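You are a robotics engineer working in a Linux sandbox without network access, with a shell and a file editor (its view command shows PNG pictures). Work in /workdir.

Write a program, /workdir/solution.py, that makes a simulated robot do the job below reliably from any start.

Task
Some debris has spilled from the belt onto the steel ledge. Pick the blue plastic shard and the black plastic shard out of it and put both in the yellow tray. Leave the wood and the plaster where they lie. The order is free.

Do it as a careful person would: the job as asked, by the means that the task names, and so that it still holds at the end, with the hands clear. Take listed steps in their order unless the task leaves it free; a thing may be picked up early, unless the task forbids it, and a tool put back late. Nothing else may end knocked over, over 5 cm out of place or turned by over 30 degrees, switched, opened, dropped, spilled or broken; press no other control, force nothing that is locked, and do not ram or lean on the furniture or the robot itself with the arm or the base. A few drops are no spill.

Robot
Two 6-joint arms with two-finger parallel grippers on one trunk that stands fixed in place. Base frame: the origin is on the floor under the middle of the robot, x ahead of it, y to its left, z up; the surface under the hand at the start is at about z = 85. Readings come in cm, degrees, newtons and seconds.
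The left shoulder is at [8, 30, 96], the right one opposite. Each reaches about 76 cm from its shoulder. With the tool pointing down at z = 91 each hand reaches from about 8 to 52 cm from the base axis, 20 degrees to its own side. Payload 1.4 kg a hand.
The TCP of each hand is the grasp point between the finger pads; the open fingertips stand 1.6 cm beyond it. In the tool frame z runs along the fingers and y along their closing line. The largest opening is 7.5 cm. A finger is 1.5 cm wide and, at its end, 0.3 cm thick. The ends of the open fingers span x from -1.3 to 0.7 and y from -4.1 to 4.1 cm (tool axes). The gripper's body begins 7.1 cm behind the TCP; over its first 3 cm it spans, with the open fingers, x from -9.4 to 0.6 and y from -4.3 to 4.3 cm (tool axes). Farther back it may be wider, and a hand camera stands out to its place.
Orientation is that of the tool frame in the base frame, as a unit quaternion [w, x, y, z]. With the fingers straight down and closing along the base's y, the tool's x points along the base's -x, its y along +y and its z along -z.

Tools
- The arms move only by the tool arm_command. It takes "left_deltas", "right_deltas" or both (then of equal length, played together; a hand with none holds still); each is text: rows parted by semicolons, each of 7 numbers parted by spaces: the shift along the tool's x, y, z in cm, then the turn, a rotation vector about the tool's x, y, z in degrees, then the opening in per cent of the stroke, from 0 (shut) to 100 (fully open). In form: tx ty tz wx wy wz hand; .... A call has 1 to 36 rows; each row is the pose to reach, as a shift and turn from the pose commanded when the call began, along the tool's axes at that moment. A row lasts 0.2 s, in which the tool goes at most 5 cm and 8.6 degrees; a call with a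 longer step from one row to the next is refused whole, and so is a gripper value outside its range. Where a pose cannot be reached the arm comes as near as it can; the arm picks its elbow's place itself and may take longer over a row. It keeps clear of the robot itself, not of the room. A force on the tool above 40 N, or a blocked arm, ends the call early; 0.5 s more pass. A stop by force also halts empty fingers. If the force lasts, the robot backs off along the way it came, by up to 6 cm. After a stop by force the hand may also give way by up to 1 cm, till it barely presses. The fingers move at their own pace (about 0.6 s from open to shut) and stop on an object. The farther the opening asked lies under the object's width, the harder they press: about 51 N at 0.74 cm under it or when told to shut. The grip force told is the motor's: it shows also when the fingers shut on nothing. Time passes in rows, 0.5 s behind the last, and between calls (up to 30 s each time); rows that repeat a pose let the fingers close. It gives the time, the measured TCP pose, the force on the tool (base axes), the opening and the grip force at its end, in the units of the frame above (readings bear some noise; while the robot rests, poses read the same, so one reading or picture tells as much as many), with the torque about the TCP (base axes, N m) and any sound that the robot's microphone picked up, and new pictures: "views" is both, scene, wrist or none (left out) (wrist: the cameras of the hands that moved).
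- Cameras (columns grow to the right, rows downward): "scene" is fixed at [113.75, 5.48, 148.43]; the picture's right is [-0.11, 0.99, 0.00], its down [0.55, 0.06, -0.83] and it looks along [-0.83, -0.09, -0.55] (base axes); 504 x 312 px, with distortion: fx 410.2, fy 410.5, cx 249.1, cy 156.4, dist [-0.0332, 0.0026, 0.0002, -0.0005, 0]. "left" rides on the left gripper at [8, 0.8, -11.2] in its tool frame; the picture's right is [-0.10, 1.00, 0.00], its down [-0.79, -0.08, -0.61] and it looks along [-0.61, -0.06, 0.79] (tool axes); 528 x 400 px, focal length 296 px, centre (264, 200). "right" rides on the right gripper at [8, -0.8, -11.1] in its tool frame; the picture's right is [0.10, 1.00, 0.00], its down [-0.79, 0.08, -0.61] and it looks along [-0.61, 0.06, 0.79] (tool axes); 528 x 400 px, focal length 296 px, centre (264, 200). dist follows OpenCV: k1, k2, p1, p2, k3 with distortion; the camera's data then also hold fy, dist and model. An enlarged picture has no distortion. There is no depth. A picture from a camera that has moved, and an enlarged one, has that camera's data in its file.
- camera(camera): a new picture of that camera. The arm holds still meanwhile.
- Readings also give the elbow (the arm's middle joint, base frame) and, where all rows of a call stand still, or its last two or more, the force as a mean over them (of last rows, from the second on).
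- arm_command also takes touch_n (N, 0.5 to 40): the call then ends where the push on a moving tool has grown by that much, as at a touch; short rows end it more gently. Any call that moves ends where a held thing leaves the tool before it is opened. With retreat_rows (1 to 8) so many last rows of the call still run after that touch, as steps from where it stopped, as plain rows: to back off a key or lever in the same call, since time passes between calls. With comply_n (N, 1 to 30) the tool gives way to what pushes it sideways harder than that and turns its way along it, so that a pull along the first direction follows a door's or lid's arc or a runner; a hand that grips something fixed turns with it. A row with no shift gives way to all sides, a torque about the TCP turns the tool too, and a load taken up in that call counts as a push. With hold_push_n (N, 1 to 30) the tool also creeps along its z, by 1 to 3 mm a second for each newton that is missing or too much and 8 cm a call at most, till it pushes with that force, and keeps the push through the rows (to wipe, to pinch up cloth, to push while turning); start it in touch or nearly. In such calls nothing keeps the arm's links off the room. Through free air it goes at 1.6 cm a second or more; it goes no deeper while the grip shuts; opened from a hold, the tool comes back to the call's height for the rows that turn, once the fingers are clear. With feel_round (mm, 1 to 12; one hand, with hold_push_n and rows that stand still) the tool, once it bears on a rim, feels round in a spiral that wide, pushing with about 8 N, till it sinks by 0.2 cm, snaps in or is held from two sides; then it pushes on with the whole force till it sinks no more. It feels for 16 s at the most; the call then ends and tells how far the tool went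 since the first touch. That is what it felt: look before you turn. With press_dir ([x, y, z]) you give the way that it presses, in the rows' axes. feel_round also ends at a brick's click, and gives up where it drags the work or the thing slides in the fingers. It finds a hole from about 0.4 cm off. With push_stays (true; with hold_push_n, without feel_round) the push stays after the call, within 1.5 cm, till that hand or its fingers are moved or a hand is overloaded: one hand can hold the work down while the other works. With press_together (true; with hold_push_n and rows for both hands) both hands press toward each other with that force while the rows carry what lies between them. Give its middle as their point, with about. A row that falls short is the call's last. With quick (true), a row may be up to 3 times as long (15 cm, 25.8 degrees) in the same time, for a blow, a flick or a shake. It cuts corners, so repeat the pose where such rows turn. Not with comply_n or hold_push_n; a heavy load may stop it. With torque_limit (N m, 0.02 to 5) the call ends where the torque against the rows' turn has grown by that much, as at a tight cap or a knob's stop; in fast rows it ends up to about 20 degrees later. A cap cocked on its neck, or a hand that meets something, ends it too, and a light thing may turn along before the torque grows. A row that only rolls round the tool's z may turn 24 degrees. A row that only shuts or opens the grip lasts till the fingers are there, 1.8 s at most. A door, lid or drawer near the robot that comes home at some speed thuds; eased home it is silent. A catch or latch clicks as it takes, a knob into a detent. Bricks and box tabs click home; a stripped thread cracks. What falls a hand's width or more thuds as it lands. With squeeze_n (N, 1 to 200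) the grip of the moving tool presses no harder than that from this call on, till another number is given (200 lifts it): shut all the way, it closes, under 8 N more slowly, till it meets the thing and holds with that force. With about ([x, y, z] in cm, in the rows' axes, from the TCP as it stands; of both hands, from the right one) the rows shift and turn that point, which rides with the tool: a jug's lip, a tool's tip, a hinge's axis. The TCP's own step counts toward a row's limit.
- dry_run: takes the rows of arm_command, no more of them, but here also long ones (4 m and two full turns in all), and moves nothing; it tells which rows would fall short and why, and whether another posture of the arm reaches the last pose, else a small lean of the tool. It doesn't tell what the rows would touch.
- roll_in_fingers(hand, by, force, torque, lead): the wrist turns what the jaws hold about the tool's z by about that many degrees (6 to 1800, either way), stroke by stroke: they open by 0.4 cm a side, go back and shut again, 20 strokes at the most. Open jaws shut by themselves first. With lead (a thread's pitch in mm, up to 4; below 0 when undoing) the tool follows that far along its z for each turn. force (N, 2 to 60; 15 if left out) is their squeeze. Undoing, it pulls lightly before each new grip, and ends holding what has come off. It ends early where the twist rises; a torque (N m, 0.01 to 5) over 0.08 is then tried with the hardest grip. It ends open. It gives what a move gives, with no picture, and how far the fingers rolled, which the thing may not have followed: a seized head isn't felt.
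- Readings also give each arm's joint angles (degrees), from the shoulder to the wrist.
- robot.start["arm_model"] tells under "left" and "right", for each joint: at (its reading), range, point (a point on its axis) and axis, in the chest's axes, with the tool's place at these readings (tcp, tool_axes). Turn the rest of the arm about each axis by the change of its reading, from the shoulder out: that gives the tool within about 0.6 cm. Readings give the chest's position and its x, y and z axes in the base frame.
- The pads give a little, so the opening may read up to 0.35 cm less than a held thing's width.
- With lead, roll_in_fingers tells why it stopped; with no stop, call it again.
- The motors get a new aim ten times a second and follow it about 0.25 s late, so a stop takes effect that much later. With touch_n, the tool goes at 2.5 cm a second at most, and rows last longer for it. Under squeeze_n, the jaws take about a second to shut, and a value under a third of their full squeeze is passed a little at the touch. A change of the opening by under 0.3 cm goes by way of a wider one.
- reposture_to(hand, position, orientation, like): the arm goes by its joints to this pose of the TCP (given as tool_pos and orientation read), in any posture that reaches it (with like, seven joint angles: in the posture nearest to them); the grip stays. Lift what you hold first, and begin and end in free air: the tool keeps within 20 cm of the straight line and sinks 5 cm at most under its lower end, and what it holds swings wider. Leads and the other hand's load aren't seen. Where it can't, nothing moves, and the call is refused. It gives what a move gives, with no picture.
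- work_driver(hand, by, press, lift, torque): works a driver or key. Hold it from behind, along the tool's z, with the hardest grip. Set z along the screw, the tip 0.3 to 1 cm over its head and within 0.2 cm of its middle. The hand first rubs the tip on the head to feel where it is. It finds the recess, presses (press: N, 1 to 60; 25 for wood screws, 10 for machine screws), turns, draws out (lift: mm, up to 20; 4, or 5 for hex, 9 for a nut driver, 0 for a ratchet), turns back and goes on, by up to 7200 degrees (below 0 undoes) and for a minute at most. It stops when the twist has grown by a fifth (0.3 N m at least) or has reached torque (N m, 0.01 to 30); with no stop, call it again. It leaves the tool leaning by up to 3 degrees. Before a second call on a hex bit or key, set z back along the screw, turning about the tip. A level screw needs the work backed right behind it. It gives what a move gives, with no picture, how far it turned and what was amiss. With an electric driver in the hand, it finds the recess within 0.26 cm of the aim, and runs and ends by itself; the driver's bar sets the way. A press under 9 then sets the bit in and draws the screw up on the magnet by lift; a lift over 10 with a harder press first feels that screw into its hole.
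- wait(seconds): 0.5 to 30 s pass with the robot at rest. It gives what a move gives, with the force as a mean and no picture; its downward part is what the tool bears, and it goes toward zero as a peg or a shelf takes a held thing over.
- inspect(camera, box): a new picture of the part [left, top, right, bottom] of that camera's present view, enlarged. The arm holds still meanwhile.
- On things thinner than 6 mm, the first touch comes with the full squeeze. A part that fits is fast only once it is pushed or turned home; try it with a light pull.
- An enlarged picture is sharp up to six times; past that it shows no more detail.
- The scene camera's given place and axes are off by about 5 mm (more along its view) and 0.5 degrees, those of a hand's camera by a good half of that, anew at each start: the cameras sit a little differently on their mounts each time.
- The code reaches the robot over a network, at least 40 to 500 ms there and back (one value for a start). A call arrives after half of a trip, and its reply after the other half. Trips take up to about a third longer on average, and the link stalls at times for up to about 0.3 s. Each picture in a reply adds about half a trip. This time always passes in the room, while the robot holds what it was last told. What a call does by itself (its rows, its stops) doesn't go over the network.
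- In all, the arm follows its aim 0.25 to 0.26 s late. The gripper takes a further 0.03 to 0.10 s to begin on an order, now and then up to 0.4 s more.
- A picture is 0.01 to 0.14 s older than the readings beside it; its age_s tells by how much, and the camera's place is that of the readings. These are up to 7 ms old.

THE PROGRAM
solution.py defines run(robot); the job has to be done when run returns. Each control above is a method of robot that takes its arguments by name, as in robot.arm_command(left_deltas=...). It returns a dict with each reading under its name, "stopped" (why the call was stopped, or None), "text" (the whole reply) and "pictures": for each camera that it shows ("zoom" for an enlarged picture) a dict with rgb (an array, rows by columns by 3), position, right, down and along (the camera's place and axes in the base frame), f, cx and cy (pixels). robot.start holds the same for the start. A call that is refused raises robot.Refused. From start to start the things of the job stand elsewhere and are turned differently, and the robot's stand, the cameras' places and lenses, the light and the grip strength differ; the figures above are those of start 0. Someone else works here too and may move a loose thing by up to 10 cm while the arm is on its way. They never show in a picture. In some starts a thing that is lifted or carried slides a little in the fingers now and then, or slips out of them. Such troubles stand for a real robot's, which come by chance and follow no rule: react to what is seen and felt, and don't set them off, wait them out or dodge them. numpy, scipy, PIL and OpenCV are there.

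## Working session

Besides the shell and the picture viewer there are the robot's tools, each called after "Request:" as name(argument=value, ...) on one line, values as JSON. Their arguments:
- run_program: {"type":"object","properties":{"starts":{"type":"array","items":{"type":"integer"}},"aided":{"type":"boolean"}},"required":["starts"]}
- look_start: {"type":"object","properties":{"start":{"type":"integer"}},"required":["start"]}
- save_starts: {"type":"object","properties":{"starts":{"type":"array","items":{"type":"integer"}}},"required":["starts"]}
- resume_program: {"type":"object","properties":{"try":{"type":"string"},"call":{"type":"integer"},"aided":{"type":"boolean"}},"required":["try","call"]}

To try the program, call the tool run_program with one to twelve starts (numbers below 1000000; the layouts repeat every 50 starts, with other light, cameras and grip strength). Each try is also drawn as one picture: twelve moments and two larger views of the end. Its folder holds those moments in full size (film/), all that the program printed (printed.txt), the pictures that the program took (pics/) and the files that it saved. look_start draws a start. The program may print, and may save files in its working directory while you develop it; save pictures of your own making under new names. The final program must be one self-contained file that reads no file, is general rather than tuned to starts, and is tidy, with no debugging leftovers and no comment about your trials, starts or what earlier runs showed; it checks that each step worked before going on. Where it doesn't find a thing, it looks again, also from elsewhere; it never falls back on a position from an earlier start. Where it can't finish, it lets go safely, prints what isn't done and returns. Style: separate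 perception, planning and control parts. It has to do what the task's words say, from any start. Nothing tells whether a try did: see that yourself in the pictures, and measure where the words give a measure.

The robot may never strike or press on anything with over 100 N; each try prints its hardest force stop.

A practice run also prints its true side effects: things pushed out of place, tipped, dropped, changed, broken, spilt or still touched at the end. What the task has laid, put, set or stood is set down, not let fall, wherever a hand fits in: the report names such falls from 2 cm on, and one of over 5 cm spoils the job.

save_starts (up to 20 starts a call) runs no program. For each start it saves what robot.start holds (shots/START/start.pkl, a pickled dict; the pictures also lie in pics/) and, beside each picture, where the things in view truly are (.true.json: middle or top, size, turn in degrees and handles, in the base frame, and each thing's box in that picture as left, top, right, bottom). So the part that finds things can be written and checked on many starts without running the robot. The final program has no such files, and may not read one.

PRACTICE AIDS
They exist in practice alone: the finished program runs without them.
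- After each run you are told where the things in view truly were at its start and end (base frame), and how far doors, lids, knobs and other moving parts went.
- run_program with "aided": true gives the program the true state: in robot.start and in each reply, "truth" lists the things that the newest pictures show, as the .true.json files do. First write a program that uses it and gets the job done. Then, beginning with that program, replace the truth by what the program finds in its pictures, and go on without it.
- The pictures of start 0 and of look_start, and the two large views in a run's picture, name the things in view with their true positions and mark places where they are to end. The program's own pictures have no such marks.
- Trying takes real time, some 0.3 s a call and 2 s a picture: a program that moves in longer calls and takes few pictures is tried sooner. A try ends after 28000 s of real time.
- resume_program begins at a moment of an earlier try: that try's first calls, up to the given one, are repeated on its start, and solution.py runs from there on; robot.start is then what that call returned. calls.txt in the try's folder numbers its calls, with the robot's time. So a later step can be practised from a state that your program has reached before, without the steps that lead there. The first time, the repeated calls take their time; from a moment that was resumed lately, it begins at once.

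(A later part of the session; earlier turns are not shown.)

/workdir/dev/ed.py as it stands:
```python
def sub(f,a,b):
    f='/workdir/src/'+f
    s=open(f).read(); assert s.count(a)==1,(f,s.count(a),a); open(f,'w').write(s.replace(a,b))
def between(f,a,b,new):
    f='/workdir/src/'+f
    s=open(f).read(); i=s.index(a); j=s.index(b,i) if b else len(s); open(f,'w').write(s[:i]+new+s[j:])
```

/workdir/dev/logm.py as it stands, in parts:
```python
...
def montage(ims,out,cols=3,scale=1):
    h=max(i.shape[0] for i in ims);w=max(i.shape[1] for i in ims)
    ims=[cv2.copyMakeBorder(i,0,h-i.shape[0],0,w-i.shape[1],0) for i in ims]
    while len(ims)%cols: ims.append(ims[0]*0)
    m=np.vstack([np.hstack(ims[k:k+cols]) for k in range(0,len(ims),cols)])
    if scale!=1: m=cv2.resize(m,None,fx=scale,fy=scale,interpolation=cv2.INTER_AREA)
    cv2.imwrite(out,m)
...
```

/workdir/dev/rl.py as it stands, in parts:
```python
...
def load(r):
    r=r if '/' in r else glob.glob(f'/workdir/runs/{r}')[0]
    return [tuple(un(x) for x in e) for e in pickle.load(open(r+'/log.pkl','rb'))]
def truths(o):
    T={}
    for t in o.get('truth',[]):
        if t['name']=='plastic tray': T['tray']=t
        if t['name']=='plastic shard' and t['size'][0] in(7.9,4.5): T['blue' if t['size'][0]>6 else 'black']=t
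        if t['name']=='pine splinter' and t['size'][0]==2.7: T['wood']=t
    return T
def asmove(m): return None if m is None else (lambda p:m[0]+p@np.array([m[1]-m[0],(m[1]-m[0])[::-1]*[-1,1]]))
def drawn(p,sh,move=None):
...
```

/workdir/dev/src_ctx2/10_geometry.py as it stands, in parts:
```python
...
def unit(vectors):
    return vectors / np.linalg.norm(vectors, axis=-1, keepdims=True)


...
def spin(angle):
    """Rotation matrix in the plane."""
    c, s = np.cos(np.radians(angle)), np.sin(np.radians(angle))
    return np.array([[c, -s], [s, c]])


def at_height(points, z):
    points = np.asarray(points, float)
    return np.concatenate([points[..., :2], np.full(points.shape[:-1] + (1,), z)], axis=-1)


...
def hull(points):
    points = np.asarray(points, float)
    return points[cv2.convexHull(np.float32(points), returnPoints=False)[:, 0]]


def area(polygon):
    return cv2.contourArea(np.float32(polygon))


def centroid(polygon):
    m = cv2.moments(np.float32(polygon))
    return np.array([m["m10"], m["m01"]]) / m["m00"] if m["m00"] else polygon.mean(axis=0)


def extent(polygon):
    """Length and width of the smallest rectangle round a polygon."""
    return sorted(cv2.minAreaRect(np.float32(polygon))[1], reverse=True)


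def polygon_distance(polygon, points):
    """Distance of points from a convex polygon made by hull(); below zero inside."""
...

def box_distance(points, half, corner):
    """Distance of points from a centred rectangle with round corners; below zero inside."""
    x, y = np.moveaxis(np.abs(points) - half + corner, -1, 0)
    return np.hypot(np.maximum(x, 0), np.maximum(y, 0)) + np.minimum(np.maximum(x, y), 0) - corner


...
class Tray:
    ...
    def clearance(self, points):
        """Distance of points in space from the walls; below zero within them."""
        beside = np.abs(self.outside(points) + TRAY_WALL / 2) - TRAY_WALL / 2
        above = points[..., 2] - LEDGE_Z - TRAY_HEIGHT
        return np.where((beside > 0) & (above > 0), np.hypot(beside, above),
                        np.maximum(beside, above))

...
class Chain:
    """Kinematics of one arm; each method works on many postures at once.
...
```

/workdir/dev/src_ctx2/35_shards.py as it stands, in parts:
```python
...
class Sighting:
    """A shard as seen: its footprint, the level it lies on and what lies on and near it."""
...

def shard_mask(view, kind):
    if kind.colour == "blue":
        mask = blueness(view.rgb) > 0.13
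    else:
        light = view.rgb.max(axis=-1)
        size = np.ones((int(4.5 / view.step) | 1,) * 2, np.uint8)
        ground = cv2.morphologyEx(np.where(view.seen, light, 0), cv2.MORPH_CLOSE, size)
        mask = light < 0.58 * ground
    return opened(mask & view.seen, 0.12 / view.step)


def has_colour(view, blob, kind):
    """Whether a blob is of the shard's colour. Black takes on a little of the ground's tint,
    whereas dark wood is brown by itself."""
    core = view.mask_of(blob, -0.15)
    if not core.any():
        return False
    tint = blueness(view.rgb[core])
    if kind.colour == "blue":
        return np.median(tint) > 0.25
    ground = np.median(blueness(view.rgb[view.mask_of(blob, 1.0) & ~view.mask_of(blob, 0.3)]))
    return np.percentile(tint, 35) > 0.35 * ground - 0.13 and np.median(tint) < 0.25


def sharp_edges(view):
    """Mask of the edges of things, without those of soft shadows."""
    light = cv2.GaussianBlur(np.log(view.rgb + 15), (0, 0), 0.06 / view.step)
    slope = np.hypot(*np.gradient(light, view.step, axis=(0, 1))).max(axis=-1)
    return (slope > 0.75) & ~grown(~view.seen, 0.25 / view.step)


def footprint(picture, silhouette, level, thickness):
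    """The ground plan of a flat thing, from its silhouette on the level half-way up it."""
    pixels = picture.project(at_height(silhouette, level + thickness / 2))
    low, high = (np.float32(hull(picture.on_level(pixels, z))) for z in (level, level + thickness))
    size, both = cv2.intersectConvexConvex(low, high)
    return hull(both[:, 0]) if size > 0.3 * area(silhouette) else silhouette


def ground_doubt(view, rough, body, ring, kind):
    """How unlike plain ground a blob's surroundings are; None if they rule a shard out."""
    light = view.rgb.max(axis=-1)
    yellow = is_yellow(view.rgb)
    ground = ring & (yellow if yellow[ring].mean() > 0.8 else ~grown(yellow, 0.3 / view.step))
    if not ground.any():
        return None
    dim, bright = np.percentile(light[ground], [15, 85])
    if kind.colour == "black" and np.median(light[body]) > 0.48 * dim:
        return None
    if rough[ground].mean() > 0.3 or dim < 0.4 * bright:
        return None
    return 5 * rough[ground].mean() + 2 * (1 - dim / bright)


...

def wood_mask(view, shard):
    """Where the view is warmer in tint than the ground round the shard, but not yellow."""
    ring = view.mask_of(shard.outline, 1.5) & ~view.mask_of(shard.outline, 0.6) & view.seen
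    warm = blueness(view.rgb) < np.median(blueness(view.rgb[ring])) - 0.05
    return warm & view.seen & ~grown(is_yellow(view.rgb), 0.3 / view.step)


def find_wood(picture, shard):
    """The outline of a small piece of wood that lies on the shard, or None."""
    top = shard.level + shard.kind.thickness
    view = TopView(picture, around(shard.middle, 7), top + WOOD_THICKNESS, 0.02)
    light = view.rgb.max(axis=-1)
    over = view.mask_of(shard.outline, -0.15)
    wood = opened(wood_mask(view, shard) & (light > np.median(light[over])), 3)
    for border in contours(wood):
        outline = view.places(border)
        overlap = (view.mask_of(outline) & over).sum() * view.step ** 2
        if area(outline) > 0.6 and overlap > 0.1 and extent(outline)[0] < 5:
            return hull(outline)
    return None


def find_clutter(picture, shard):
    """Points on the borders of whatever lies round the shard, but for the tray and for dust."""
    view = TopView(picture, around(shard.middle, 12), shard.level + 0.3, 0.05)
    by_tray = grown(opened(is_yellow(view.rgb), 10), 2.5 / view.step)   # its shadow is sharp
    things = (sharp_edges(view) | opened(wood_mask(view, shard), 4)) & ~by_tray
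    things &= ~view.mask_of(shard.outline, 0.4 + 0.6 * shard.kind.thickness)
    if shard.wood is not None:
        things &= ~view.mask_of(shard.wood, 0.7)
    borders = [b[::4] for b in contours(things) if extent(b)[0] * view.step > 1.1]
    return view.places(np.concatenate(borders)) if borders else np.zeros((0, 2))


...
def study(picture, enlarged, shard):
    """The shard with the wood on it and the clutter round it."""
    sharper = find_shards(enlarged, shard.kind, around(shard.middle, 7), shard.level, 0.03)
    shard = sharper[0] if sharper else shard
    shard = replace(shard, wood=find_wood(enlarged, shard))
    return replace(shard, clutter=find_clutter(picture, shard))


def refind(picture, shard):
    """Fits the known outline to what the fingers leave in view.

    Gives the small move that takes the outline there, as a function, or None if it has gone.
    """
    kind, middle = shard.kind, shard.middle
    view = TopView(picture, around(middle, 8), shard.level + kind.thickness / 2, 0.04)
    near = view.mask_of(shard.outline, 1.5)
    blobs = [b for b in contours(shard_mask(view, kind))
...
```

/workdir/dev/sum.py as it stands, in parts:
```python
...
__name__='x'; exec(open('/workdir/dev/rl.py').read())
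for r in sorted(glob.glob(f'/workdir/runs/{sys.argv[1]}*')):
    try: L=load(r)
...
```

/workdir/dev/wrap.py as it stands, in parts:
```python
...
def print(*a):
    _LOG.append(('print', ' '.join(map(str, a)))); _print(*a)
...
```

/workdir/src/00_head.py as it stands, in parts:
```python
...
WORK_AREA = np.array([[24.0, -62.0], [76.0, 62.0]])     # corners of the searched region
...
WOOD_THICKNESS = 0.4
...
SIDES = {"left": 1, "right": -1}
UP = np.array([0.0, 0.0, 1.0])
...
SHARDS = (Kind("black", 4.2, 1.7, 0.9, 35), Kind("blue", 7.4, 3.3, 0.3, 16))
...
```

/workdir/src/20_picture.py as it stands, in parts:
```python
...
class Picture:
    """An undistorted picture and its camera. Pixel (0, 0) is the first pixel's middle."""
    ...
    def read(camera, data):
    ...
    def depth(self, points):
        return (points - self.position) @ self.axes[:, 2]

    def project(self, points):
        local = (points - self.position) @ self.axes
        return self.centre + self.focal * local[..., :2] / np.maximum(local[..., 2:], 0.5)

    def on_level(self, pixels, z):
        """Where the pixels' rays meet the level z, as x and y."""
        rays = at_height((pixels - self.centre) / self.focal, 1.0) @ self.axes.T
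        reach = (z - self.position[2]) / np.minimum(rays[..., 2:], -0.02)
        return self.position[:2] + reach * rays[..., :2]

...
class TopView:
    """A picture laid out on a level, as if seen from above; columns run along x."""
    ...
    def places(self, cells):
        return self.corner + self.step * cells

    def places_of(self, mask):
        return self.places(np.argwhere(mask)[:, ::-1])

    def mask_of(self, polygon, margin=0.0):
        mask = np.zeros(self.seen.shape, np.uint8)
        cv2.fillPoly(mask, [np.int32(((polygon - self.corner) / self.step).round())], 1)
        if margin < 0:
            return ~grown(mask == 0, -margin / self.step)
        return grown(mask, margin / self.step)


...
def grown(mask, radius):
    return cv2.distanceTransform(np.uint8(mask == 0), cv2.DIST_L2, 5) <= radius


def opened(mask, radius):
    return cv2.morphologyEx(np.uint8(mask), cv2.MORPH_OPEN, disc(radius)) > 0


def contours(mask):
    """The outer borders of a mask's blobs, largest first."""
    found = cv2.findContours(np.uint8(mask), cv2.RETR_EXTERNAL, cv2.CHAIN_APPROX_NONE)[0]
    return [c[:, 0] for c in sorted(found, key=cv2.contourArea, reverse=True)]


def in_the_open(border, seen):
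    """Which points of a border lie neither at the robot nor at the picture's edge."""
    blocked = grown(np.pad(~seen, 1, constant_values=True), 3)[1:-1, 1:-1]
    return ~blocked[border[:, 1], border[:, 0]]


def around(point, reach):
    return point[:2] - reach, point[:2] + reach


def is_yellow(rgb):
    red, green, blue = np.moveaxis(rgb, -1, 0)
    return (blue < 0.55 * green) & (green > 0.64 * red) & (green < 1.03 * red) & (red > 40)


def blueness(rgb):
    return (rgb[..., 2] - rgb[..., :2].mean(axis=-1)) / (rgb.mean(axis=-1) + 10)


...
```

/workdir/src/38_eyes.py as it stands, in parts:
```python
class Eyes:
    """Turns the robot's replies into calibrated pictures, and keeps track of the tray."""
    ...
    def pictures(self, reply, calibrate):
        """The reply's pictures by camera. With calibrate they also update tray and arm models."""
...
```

View /workdir/dev/m1.png

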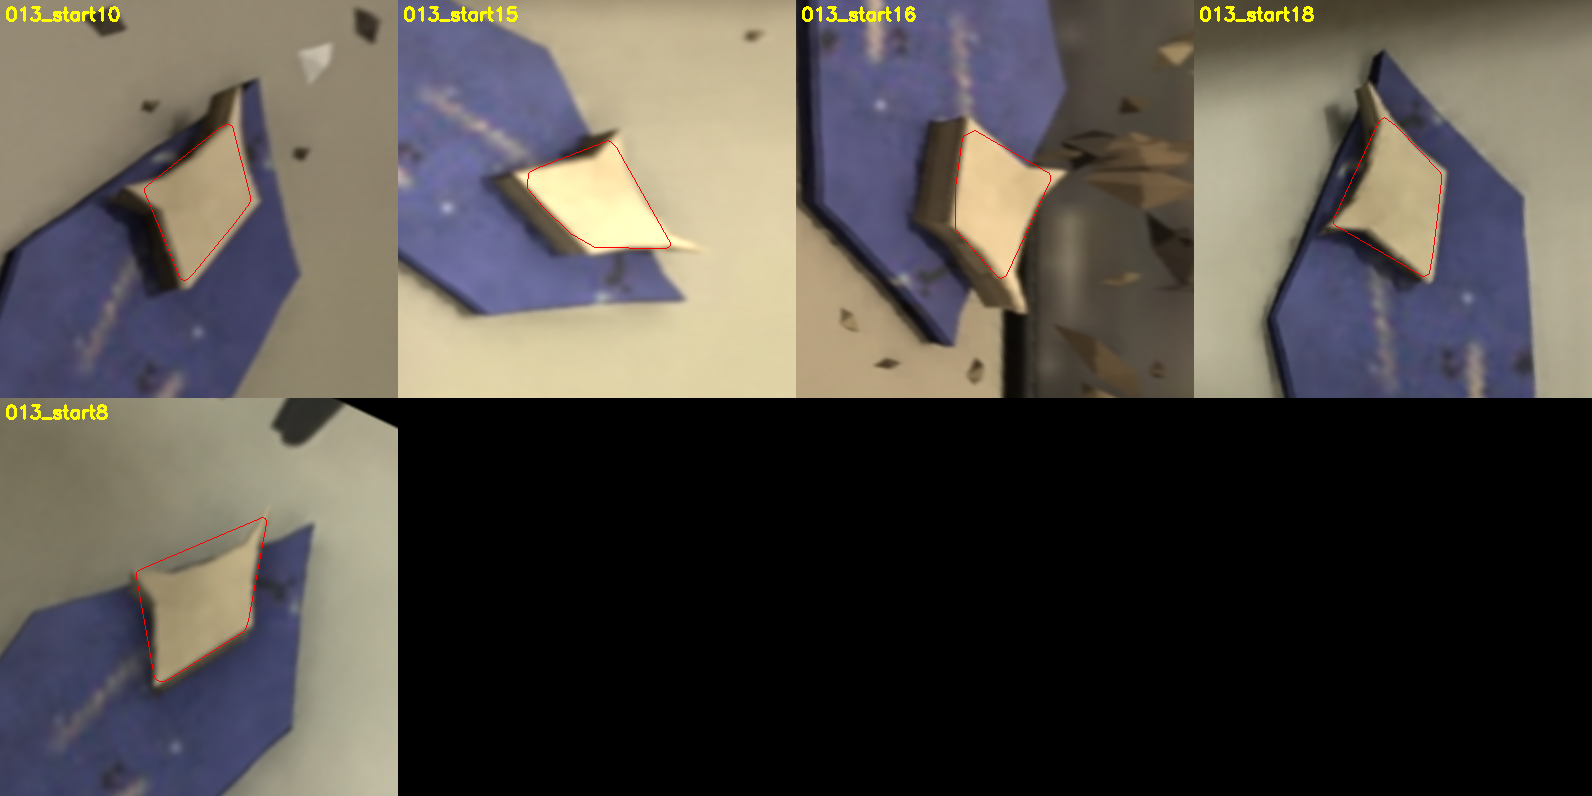

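```bash
cd /workdir && cat > dev/t9.py <<'E'
__name__='x'; exec(open('/workdir/dev/rl.py').read())
# refind failure in 16
L=load('013_start16'); n=0; ims=[]
for e in L:
    if e[0]=='call': n=e[4]
    if e[0]=='refind' and n in(19,21,27,29):
        p,sh=e[1]; v=TopView(p,around(sh.middle,8),sh.level+.45,.04); m=shard_mask(v,sh.kind)
        im=np.uint8(v.rgb[...,::-1]); cv2.drawContours(im,[c[:,None] for c in contours(m)],-1,(0,0,255),1)
        faces=[p.project(at_height(sh.outline,sh.level+z)) for z in (0,.9)]
        cv2.polylines(im,[np.int32((hull(p.on_level(np.concatenate(faces),sh.level+.45))-v.corner)/v.step)],True,(0,255,0),1)
        ims.append(im[:398,:398].copy())
L=load('013_start18'); ch={h:Chain(L[0][3],h) for h in SIDES}; eyes=Eyes(ch); eyes.pictures(L[0][3],False)
for e in L[1:]:
    if e[0]=='call' and e[3].get('pictures') and e[4]<=40:
        P=eyes.pictures(e[3],True)
        if e[4] in (16,18,36,38):
            p=P['right']; k=SHARDS[0]; v=TopView(p,around(np.array([67.3,-26.5]),10),85.45,.05); m=shard_mask(v,k); rough=sharp_edges(v)
            im=np.uint8(v.rgb[...,::-1]); im[rough]=(im[rough]+np.array([255,0,0]))//2; cv2.drawContours(im,[c[:,None] for c in contours(m)],-1,(0,0,255),1); ims.append(im[:398,:398].copy())
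            for b in contours(m)[:6]:
                s=hull(v.places(b)); o=footprint(p,s,85,.9)
                if np.linalg.norm(centroid(o)-[67.3,-26.5])<2:
                    ring=v.mask_of(s,2)&~v.mask_of(s,.8)&v.seen; light=v.rgb.max(-1)
                    print(e[4],centroid(o).round(1),np.round(extent(o),1),has_colour(v,v.places(b),k),rough[ring].mean(),np.percentile(light[ring],[15,35,50,85]),np.median(light[v.mask_of(v.places(b))]))
montage(ims,'/workdir/dev/m1.png',4)
E
python3 dev/t9.py
```

```text
16 [ 67.4 -25.9] [4.2 1.6] True 0.12366114897760468 [ 69.9044796  156.2372757  164.29358673 169.38304977] 49.443012
18 [ 67.4 -25.9] [4.1 1.6] True 0.13484347657009527 [ 69.18589211 155.35183716 162.85969543 166.51239395] 48.14618
36 [ 67.5 -25.9] [4.2 1.6] True 0.13264518618560678 [ 70.99066162 157.48691559 165.56615448 171.92373657] 50.086784
38 [ 67.6 -26.1] [4.1 1.7] True 0.1395527401861983 [ 67.14981308 150.69834595 156.72692871 163.15422058] 47.084385
```

View /workdir/dev/m1.png

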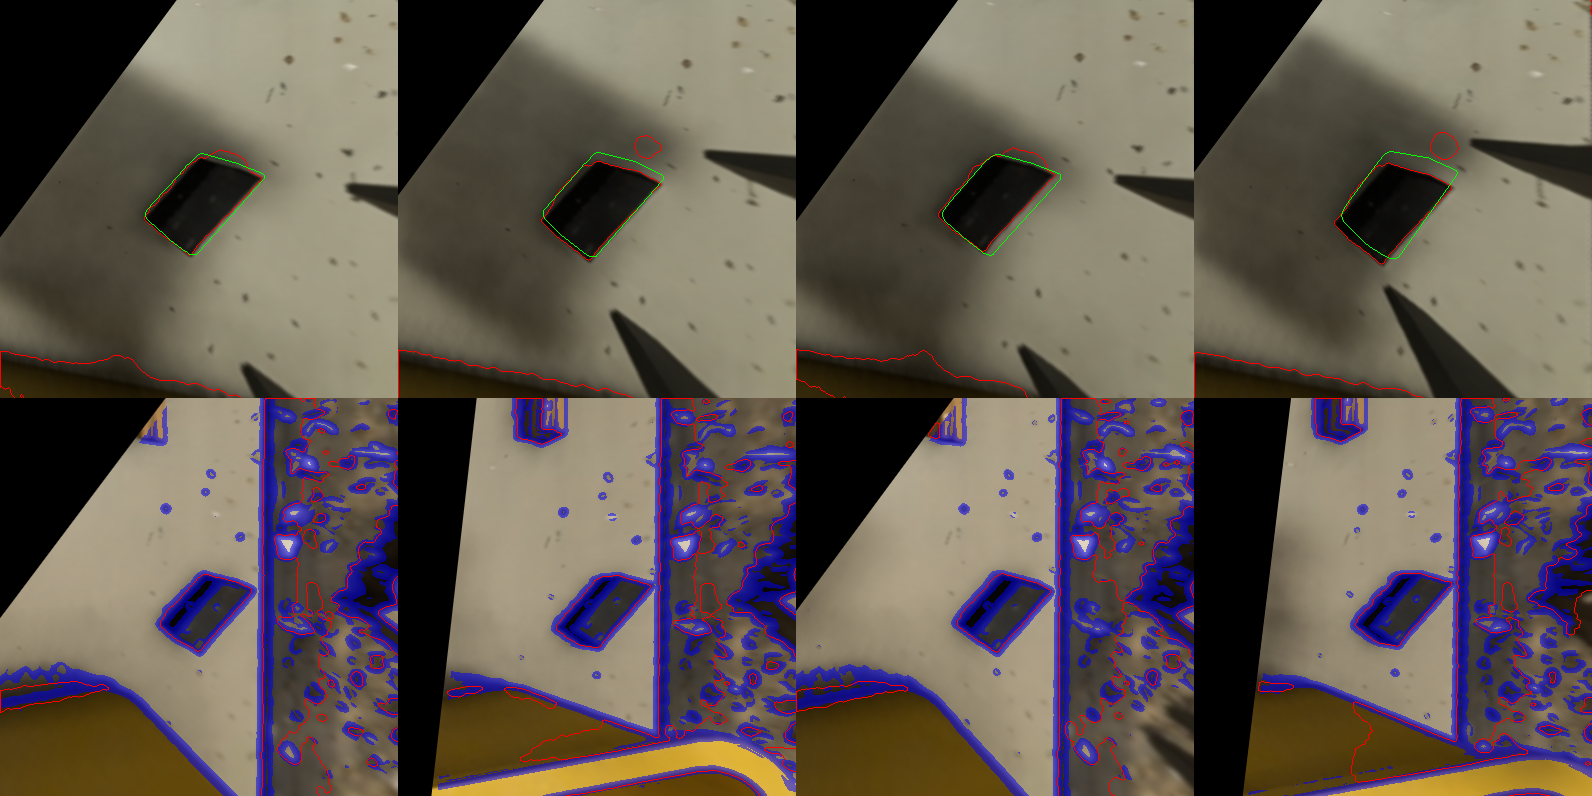

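```bash
cd /workdir && cp -r src dev/src_ctx3 && cat > dev/mkset.py <<'E'
# cache calibrated look pictures with truth:  mkset.py RUN...
__name__='x'; exec(open('/workdir/dev/rl.py').read())
import os; os.makedirs('/workdir/dev/set',exist_ok=True)
for r in sys.argv[1:]:
    try: L=pickle.load(open(f'/workdir/runs/{r}/log.pkl','rb'))
    except Exception as e: print(r,e); continue
    if L[0][0]!='call' or 'truth' not in L[0][3]: print(r,'no truth'); continue
    o=L[0][3]; ch={h:Chain(o,h) for h in SIDES}; eyes=Eyes(ch); eyes.pictures(o,False); eyes.pictures({**o,'pictures':{'scene':o['pictures']['scene']}},True)
    T=truths(o); out=[]
    for e in L[1:]:
        if e[0]!='call': continue
        T={**T,**truths(e[3])}
        if 'look' in e[1] and e[3].get('pictures') and 'scene' in e[3]['pictures'] and len(out)<40:
            for p in eyes.pictures(e[3],True).values(): out.append((e[4],e[1],dict(p.__dict__),T))
    pickle.dump(out,open(f'/workdir/dev/set/{r}.pkl','wb')); print(r,len(out),flush=True)
E
(python3 dev/mkset.py 013_start8 013_start10 013_start15 013_start16 013_start18 008_start4 > /tmp/a.txt &
python3 dev/mkset.py 010_start56 010_start57 010_start60 010_start63 010_start67 006_start14 006_start2 005_start1 > /tmp/b.txt; wait); cat /tmp/a.txt /tmp/b.txt; du -sh runs dev/set; df -h . | tail -1
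```

```text
013_start8 24
013_start10 26
013_start15 40
013_start16 40
013_start18 40
008_start4 32
010_start56 [Errno 2] No such file or directory: '/workdir/runs/010_start56/log.pkl'
010_start57 [Errno 2] No such file or directory: '/workdir/runs/010_start57/log.pkl'
010_start60 [Errno 2] No such file or directory: '/workdir/runs/010_start60/log.pkl'
010_start63 [Errno 2] No such file or directory: '/workdir/runs/010_start63/log.pkl'
010_start67 [Errno 2] No such file or directory: '/workdir/runs/010_start67/log.pkl'
006_start14 no truth
006_start2 no truth
005_start1 no truth
1.5G	runs
143M	dev/set
/dev/vda        252G  3.2G   78G   4% /
```

```bash
cd /workdir && ls dev runs/010_start56 runs/006_start14 | head -80; cat dev/lib.py
```

```text
dev:
a1.py
a2.py
a3.py
ba.py
build.sh
ed.py
errs.pkl
exp_grip.py
explib.py
kin.py
lib.py
logm.py
m1.png
m2.png
mkset.py
montage.py
rect.py
rl.py
rows.pkl
set
src_ctx2
src_ctx3
sum.py
t1.py
t10.py
t11.py
t12.py
t2.py
t3.py
t4.py
t5.py
t6.py
t7.py
t8.py
t9.py
tips.pkl
wrap.py

runs/006_start14:
calls.txt
film
film.png
log.pkl
pics
printed.txt
solution.py

runs/010_start56:
calls.txt
film
film.png
pics
printed.txt
solution.py
trials.txt
import sys,pickle,glob,json,time
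exec(''.join(open(f).read() for f in sorted(glob.glob('/workdir/src/[0-4]*.py'))))
sys.path.insert(0,'/workdir/dev'); from logm import montage
np.set_printoptions(suppress=True,linewidth=200)
def q2R(q): return Rotation.from_quat([q[1],q[2],q[3],q[0]]).as_matrix()
def pics(log,tags=None):
    ch={h:Chain(log[0][1],h) for h in SIDES}; out=[]
    for t,o in log:
        if 'left_tool_pos' in o: last=o
        if tags and t not in tags: continue
        for c,d in o.get('pictures',{}).items():
            if c=='zoom': continue
            P={h:Pose(np.array(last[h+'_tool_pos']),q2R(last[h+'_orientation'])) for h in SIDES}
            p=Picture.read(c,d); solids=[]
            for h in SIDES:
                parts=hand_parts(last[h+'_width']).reshape(-1,8,3); _,_,J,A=ch[h].as_read(np.array([last[h+'_joint angles']])[:,ch[h].live]); J=J[0]
                solids+=list(P[h].place(parts[:9] if h==c else parts))
                if h!=c:
                    ball=4.5*np.r_[np.eye(3),-np.eye(3)]
                    solids+=[np.r_[a+ball,b+ball] for a,b in zip(J,J[1:])]
                else: p=replace(p,pivot=P[h].position,hinges=A[0,3:])
            out.append((t,replace(p,hidden=p.covering(solids,12 if c in P else 4)),last,P))
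    return out
def truths(o):
    T={}
    for t in o.get('truth',[]):
        if t['name']=='plastic tray': T['tray']=t
        if t['name']=='plastic shard' and t['size'][0] in(7.9,4.5): T['blue' if t['size'][0]>6 else 'black']=t
        if t['name']=='pine splinter' and t['size'][0]==2.7: T['wood']=t
    return T
```

```bash
cd /workdir && python3 - <<'E'
exec(open('dev/ed.py').read())
between('35_shards.py','def shard_mask(','def has_colour(','''def shard_masks(view, kind):
    """Masks of what may be the shard. A second, stricter one parts black from shadow and belt."""
    if kind.colour == "blue":
        return [opened((blueness(view.rgb) > 0.13) & view.seen, 0.12 / view.step)]
    light = view.rgb.max(axis=-1)
    size = np.ones((int(4.5 / view.step) | 1,) * 2, np.uint8)
    ground = cv2.morphologyEx(np.where(view.seen, light, 0), cv2.MORPH_CLOSE, size)
    return [opened((light < share * ground) & view.seen, radius / view.step)
            for share, radius in ((0.58, 0.12), (0.42, 0.2))]


''')
between('35_shards.py','def ground_doubt(','def wood_mask(','''def ground_doubt(view, rough, blob, kind):
    """How unlike plain ground a blob's surroundings are; None if they rule a shard out.

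    Only the near side can rule it out, for the belt may begin just beyond a shard.
    """
    light, yellow = view.rgb.max(axis=-1), is_yellow(view.rgb)
    ring = view.mask_of(hull(blob), 2.0) & ~view.mask_of(hull(blob), 0.8) & view.seen
    ring &= yellow if np.sum(yellow & ring) > 0.8 * ring.sum() else ~grown(yellow, 0.3 / view.step)
    near = ring & (view.corner[0] + view.step * np.arange(ring.shape[1]) < blob[:, 0].mean())
    if not near.any():
        return None
    dim, bright = np.percentile(light[near], [20, 85])
    if kind.colour == "black" and np.median(light[view.mask_of(blob)]) > 0.48 * dim:
        return None
    if rough[near].mean() > 0.25 or dim < 0.35 * bright:
        return None
    dim, bright = np.percentile(light[ring], [15, 85])
    return 5 * rough[ring].mean() + 2 * (1 - dim / bright)


def find_shards(picture, kind, corners, level, step):
    """All wholly visible blobs of the shard's colour and size that lie on plain ground."""
    view = TopView(picture, corners, level + kind.thickness / 2, step)
    rough = sharp_edges(view)
    sightings = []
    for border in (border for mask in shard_masks(view, kind) for border in contours(mask)):
        blob = view.places(border)
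        if area(blob) < 0.3 * kind.length * kind.width:
            continue
        outline = footprint(picture, hull(blob), level, kind.thickness)
        misfit = np.abs(np.array(extent(outline)) - [kind.length, kind.width])
        if np.any(misfit > [0.3 * kind.length, 1.3]) or in_the_open(border, view.seen).mean() < 0.97:
            continue
        if has_colour(view, blob, kind) and (doubt := ground_doubt(view, rough, blob, kind)):
            blurred = 1 - rough[border[:, 1], border[:, 0]].mean()
            sightings.append(Sighting(kind, outline, level, doubt + misfit.sum() + 2 * blurred))
    return sorted(sightings, key=lambda sighting: sighting.doubt)


''')
between('35_shards.py','def find_wood(','def find_clutter(','''def find_wood(picture, shard):
    """The outline of a small piece of wood that lies on the shard, or None."""
    top = shard.level + shard.kind.thickness
    view = TopView(picture, around(shard.middle, 7), top + WOOD_THICKNESS, 0.02)
    light, warm = view.rgb.max(axis=-1), wood_mask(view, shard)
    over = view.mask_of(shard.outline, -0.15)
    for border in contours(opened(warm & (light > np.median(light[over])), 4)):
        core = view.places(border)
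        body = view.mask_of(core)
        if area(core) > 0.6 and (body & over).sum() * view.step ** 2 > 0.1 and extent(core)[0] < 5:
            spikes = warm & (light > 0.75 * np.median(light[body])) & view.mask_of(core, 0.8)
            return hull(view.places(contours(body | opened(spikes, 1))[0]))
    return None


def whole_outline(picture, shard):
    """The shard's outline with those parts of it that show beyond the wood."""
    view = TopView(picture, around(shard.middle, 7), shard.level + shard.kind.thickness / 2, 0.03)
    beyond = shard_masks(view, shard.kind)[-1] & view.mask_of(shard.wood, 1.0)
    return hull(np.r_[shard.outline, view.places_of(beyond)])


''')
sub('35_shards.py','''    shard = replace(shard, wood=find_wood(enlarged, shard))
''','''    shard = replace(shard, wood=find_wood(enlarged, shard))
    if shard.wood is not None:
        shard = replace(shard, outline=whole_outline(enlarged, shard))
''')
between('35_shards.py','def refind(',None,'''def edge_gauge(picture, shard):
    """A function that tells how much more like the shard the picture is just within given
    points than just outside: one or more at a clear edge, NaN where robot or tray hide it."""
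    view = TopView(picture, around(shard.middle, 9), shard.level + shard.kind.thickness / 2, 0.04)
    likeness = (4 * blueness(view.rgb) if shard.kind.colour == "blue"
                else -1.8 * np.log(view.rgb.max(axis=-1) + 15))
    likeness[~view.seen | grown(opened(is_yellow(view.rgb), 2), 2)] = np.nan

    def gauge(points, outward):
        within, outside = (np.float32((points + side * outward - view.corner) / view.step)
                           for side in (-1, 1))
        return (cv2.remap(likeness, within, None, cv2.INTER_LINEAR, borderValue=np.nan)
                - cv2.remap(likeness, outside, None, cv2.INTER_LINEAR, borderValue=np.nan))

    return gauge


def refind(picture, shard):
    """Fits the known outline to the edges that the fingers and the tray leave in view.

    Gives the small move that takes the outline there, as a function, or None if it has gone.
    """
    middle, half = shard.middle, shard.kind.thickness / 2
    faces = [picture.project(at_height(shard.outline, shard.level + z)) for z in (0, 2 * half)]
    silhouette = hull(picture.on_level(np.concatenate(faces), shard.level + half)) - middle
    rim, normals = rim_of(silhouette, 80)
    gauge = edge_gauge(picture, shard)
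    shifts = np.array(list(product(np.linspace(-2, 2, 33), repeat=2)))
    angles = np.linspace(-8, 8, 5)
    scores = [np.nan_to_num(gauge(middle + shifts[:, None] + rim @ spin(angle).T,
                                  0.25 * normals @ spin(angle).T).clip(0, 1), nan=0.4).mean(axis=1)
              - 0.02 * (shifts ** 2).sum(axis=1) - 0.0004 * angle ** 2 for angle in angles]
    row, column = np.unravel_index(np.argmax(scores), np.shape(scores))
    guess = np.r_[shifts[column], angles[row], 0]
    probes = rim + np.linspace(-0.4, 0.4, 33)[:, None, None] * normals
    probes = middle + guess[:2] + probes @ spin(guess[2]).T
    steps = gauge(probes, 0.12 * normals @ spin(guess[2]).T)
    visible = np.flatnonzero(np.isfinite(steps).all(axis=0))
    clear = visible[steps[:, visible].max(axis=0) > 0.5]
    border = probes[steps[:, clear].argmax(axis=0), clear]

    def misfit(guess):
        back = (border - middle - guess[:2]) @ spin(guess[2]) / (1 + guess[3])
        return np.r_[polygon_distance(silhouette, back), guess * [0.05, 0.05, 0.004, 3]]

    guess = least_squares(misfit, guess, loss="cauchy", f_scale=0.1, x_scale=[1, 1, 15, 0.3]).x
    if np.sum(np.abs(misfit(guess)[:-4]) < 0.2) < max(0.25 * len(rim), 0.55 * len(visible)):
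        return None
    return lambda points: (points - middle) @ spin(guess[2]).T + middle + guess[:2]


''')
sub('10_geometry.py','''def box_distance(''','''def rim_of(polygon, count):
    """Evenly spread points on a polygon made by hull(), and the outward normals there."""
    edges = np.roll(polygon, -1, axis=0) - polygon
    lengths = np.linalg.norm(edges, axis=1)
    way = np.linspace(0, lengths.sum(), count, endpoint=False)
    edge = np.searchsorted(np.cumsum(lengths), way, side="right")
    along = unit(edges[edge])
    left = np.cumsum(lengths)[edge] - way
    return polygon[edge] + edges[edge] - left[:, None] * along, along @ spin(90)


def box_distance(''')
E
cat > dev/t13.py <<'E'
# refind regression on the logs
__name__='x'; exec(open('/workdir/dev/rl.py').read())
ims=[]; want=sys.argv[2:]
for r in sorted(glob.glob(f'/workdir/runs/{sys.argv[1]}*')):
    L=load(r); n=0; k=0
    for e in L:
        if e[0]=='call': n=e[4]
        if e[0]=='refind' and k<16:
            k+=1; p,sh=e[1]; t=time.time(); m=refind(p,sh); old=asmove(e[2])
            f=lambda m:None if m is None else ((m(sh.middle)-sh.middle).round(2).tolist(),round(np.degrees(np.arctan2(*(m(np.array([1.,0]))-m(np.zeros(2)))[::-1])),1))
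            differ=(m is None)!=(old is None) or m is not None and np.abs(m(sh.outline)-old(sh.outline)).max()>.2
            if differ or m is None:
                print(r[-10:],n,sh.kind.colour,f(old),f(m),round(time.time()-t,2)); im=drawn(p,sh,m); c=np.int32(p.project(at_height(sh.middle,sh.level))).clip([100,75],[428,325])
                im=cv2.resize(im[c[1]-75:c[1]+75,c[0]-100:c[0]+100],None,fx=2,fy=2,interpolation=cv2.INTER_CUBIC); cv2.putText(im,f"{r[-7:]} {n} {'NONE' if m is None else ''}",(5,20),0,.7,(0,0,255),2); ims.append(im)
montage(ims[:24],'/workdir/dev/m1.png',4)
E
python3 dev/t13.py 013
```

```text
13_start15 56 blue ([-0.25, 0.29], 1.4) ([-0.13, 0.26], -0.8) 0.14
13_start15 64 blue ([-0.0, -0.11], -2.8) ([0.18, -0.04], -1.3) 0.15
13_start15 71 blue None None 0.22
13_start15 76 blue None None 0.11
13_start15 81 blue None None 0.14
13_start15 86 blue None None 0.16
13_start15 91 blue None None 0.26
13_start15 96 blue None None 0.13
13_start15 101 blue None None 0.13
13_start15 106 blue None None 0.12
13_start15 111 blue None None 0.12
13_start16 21 black None ([-0.1, 0.25], -1.4) 0.13
13_start16 27 black ([-0.11, -0.19], -6.1) ([-0.23, -0.04], -2.7) 0.15
13_start16 29 black ([-0.3, 0.21], 7.3) ([-0.26, 0.37], 4.6) 0.13
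13_start16 39 black ([0.2, -0.01], -2.4) ([0.28, 0.22], -1.5) 0.13
13_start18 88 blue ([-0.45, 1.06], -0.3) None 0.13
13_start18 94 blue ([47.54, 14.93], -5.6) None 0.13
13_start18 102 blue ([-0.42, 1.24], 0.2) None 0.13
13_start18 109 blue None None 0.14
13_start18 117 blue ([-0.45, 1.2], -0.4) None 0.12
13_start18 123 blue None None 0.13
13_start18 131 blue ([-0.46, 1.34], -0.1) None 0.14
13_start18 138 blue None None 0.16
13_start18 226 blue ([-0.43, 1.13], -0.0) None 0.17
13_start18 233 blue None None 0.22
13_start18 239 blue ([-0.1, 0.43], 0.2) ([0.04, 0.01], 1.5) 0.15
```

View /workdir/dev/m1.png

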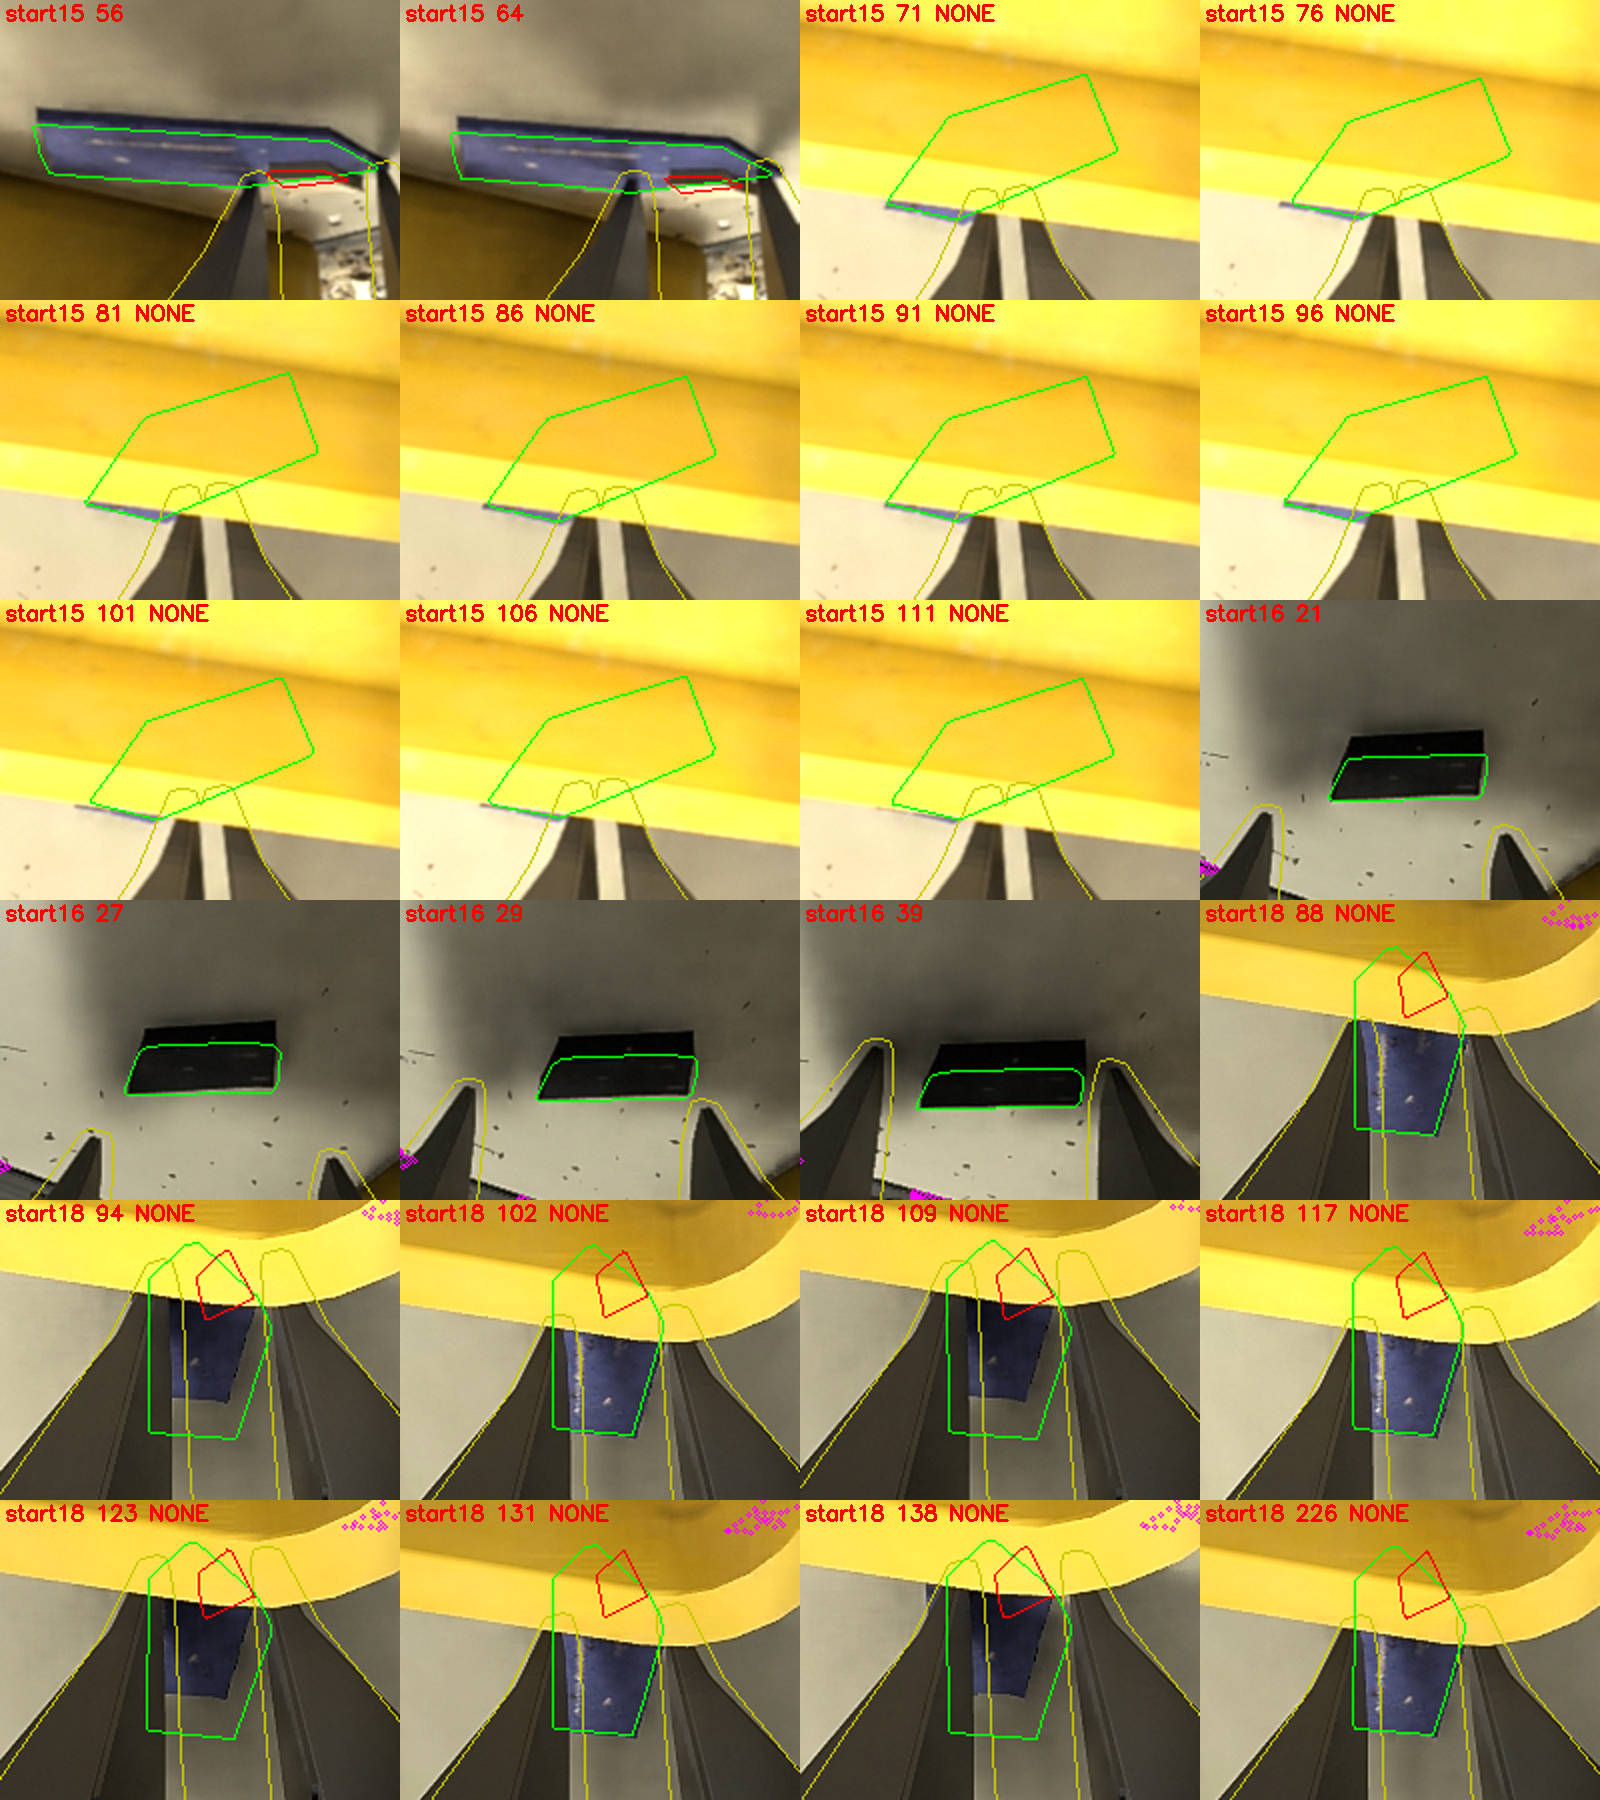

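```bash
cd /workdir && python3 - <<'E'
exec(open('dev/ed.py').read())
sub('35_shards.py','''    visible = np.flatnonzero(np.isfinite(steps).all(axis=0))
    clear = visible[steps[:, visible].max(axis=0) > 0.5]
    border = probes[steps[:, clear].argmax(axis=0), clear]
''','''    visible = np.flatnonzero(np.isfinite(steps[10:-10]).all(axis=0))
    clear = visible[np.nanmax(steps[:, visible], axis=0) > 0.5]
    border = probes[np.nanargmax(steps[:, clear], axis=0), clear]
''')
E
cat > dev/t14.py <<'E'
# detection regression on dev/set
__name__='x'; exec(open('/workdir/dev/rl.py').read())
ims=[]
for f in sorted(glob.glob(f'/workdir/dev/set/{sys.argv[1] if len(sys.argv)>1 else ""}*.pkl')):
    S=pickle.load(open(f,'rb')); t0=time.time(); line={k:'' for k in SHARDS}
    for n,where,d,T in S:
        p=Picture(**d)
        for k in SHARDS:
            if k.colour not in T: continue
            c=np.array(T[k.colour]['centre']); ex='examine' in where and p.camera!='scene'
            px=p.project(c); inview=(px>15).all() and (px<np.array(p.rgb.shape[1::-1])-15).all() and not p.hidden[int(px[1]),int(px[0])] and p.depth(c)>2
            tray=Tray(np.array(T['tray']['centre'][:2]),T['tray']['yaw']); inview=inview and (tray.clearance(np.linspace(c+.3*UP,p.position,200))>0).all()
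            if ex and not(inview and np.linalg.norm(p.position-c)<30): continue
            F=find_shards(p,k,around(c,15),85,.05) if ex else find_shards(p,k,WORK_AREA,85,.1)
            good=[s for s in F if np.linalg.norm(s.middle-c[:2])<3.5]; bad=[s for s in F if np.linalg.norm(s.middle-c[:2])>=3.5]
            tag=('E' if ex else p.camera[0])+str(n)
            if good: line[k]+=f' {tag}:{good[0].doubt:.1f}'
            elif inview: line[k]+=f' {tag}:MISS'
            for b in bad[:2]: line[k]+=f' [{tag} {b.middle.round(0)}:{b.doubt:.1f}]'
            for s,txt in [(b.middle,'FALSE') for b in bad[:1]]+([(c[:2],'MISS')] if inview and not good and p.camera!='scene' else []):
                q=np.int32(p.project(at_height(s,85.4))); im=cv2.copyMakeBorder(p.rgb[...,::-1].copy(),50,50,50,50,0)[q[1]:q[1]+100,q[0]:q[0]+100]
                if im.shape[:2]==(100,100): im=cv2.resize(im,None,fx=2,fy=2); cv2.putText(im,f'{f[-6:-4]} {tag} {k.colour[:3]} {txt}',(3,14),0,.45,(0,0,255),1); ims.append(im)
    for k in SHARDS: print(f[-15:-4],k.colour,line[k])
    print('  ',round(time.time()-t0),'s',flush=True)
if ims: montage(ims[:48],'/workdir/dev/m1.png',8)
E
python3 dev/t14.py
```

```text
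/008_start4 black  s3:0.5 s5:0.5 s7:0.6 [l7 [61. 41.]:3.8] s10:0.5 r10:0.4 s12:0.5 r12:MISS s14:0.5 r14:0.3 [r14 [ 62. -22.]:3.3] [r14 [ 62. -57.]:4.9] s16:0.9 E16:0.9 s45:1.4 E45:0.7 s49:1.1 s51:1.2 s53:1.1 s76:1.1 s78:1.1 s80:1.1 s102:1.5 E102:0.8 s105:1.1 E105:0.5
/008_start4 blue  s3:3.7 l3:2.4 s5:3.8 l5:1.4 s7:3.7 l7:1.9 s10:3.5 s12:3.8 s14:3.7 s16:3.7 s45:3.5 s49:3.9 E49:2.0 s51:4.0 E51:2.1 s53:3.5 E53:2.1 s76:2.2 E76:2.1 s78:2.1 E78:2.1 s80:1.8 E80:2.0 s102:3.0 s105:3.9 E105:0.8
   26 s
013_start10 black  s3:0.5 s5:0.5 s7:0.5 [l7 [66. 36.]:3.6] s10:0.5 r10:0.2 s12:0.5 r12:0.3 s14:0.6 r14:0.3 s16:1.0 E16:0.7 s41:MISS E41:0.5 s45:MISS s65:MISS s86:MISS s111:1.8 E111:0.6 s114:MISS
013_start10 blue  s3:3.3 l3:MISS s5:3.4 s7:3.3 s10:3.4 s12:3.4 s14:3.3 s16:3.3 s41:3.2 s45:3.6 E45:1.9 s65:3.2 E65:0.8 s86:3.4 E86:0.9 s111:4.5 s114:4.6 E114:0.3
   21 s
013_start15 black  [l3 [66. 58.]:4.6] r10:1.0 [r10 [ 66. -58.]:3.9] r14:0.7 E16:0.9 E43:0.7 s47:MISS s73:MISS s78:MISS s83:MISS s88:MISS s93:MISS s98:MISS s103:MISS s108:MISS
013_start15 blue  s3:MISS s5:MISS l5:MISS s7:MISS l7:2.3 s10:MISS s12:MISS s14:MISS s16:MISS s39:MISS s41:MISS s43:MISS s47:MISS E47:1.8 s68:MISS E68:1.7 s73:MISS E73:1.8 s78:MISS E78:1.6 s83:MISS E83:1.7 s88:MISS E88:1.8 s93:MISS E93:1.8 s98:MISS E98:1.9 s103:MISS E103:1.9 s108:MISS E108:2.0
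   25 s
013_start16 black  s3:0.6 s5:0.5 s7:0.5 [s7 [ 35. -24.]:3.6] s10:0.5 r10:0.5 s12:0.5 s14:0.5 r14:0.3 s16:MISS E16:0.8 s24:MISS E24:0.9 s44:2.5 E44:0.4 [E44 [ 66. -27.]:4.1] s46:0.8 E46:0.7 s73:MISS E73:0.6 s77:MISS l77:0.6 s79:MISS s81:MISS [s81 [ 35. -25.]:3.5] l81:MISS r84:0.3 s86:MISS s88:MISS r88:0.8 s91:MISS s120:MISS s151:MISS
013_start16 blue  s3:MISS l3:MISS s5:MISS l5:MISS s7:MISS s10:MISS s12:MISS s14:MISS s16:MISS s24:MISS s44:MISS s46:5.6 s73:MISS s77:MISS l77:2.9 s79:MISS l79:3.7 s81:MISS s84:5.4 s86:MISS s88:MISS s91:MISS E91:2.6 s120:4.8 E120:2.5 s151:4.7 E151:2.5
   29 s
013_start18 black  s3:0.7 s5:0.7 s7:0.8 s10:0.7 s12:0.7 s14:0.7 s16:0.7 E16:1.9 s18:0.7 E18:2.0 s20:0.8 E20:2.0 s23:0.8 [l23 [71. 31.]:4.0] s25:0.7 s27:0.7 s30:0.7 r30:2.0 [r30 [ 71. -32.]:3.8] s32:0.7 r32:2.7 [r32 [ 72. -58.]:4.2] s34:0.7 s36:0.7 E36:1.9 [E36 [ 71. -17.]:3.4] s38:0.8 E38:2.0 s40:0.7 E40:1.9 s43:0.7 [l43 [71. 24.]:4.0] s45:0.7 [l45 [71. 32.]:3.7]
013_start18 blue  s3:MISS l3:3.0 s5:MISS l5:MISS s7:4.6 l7:2.2 s10:MISS s12:MISS s14:MISS s16:MISS s18:MISS s20:4.6 s23:MISS l23:1.5 s25:MISS l25:MISS s27:MISS l27:MISS s30:MISS s32:MISS s34:MISS s36:MISS s38:4.6 s40:MISS s43:MISS s45:MISS
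   31 s
/013_start8 black  s3:0.5 s5:0.5 s7:0.5 s10:0.5 r10:0.6 s12:0.5 r12:0.5 s14:0.5 r14:0.6 s16:0.8 E16:0.5 s41:1.8 E41:1.1 s45:1.3 s69:1.3 s94:1.7 E94:1.0 s98:1.4
/013_start8 blue  s3:2.7 l3:1.5 s5:2.6 l5:1.8 s7:2.7 l7:0.2 s10:2.7 s12:2.6 s14:2.7 s16:2.8 s41:2.7 s45:3.4 E45:0.9 s69:2.4 E69:0.8 s94:4.2 s98:4.8 E98:0.9
   19 s
```

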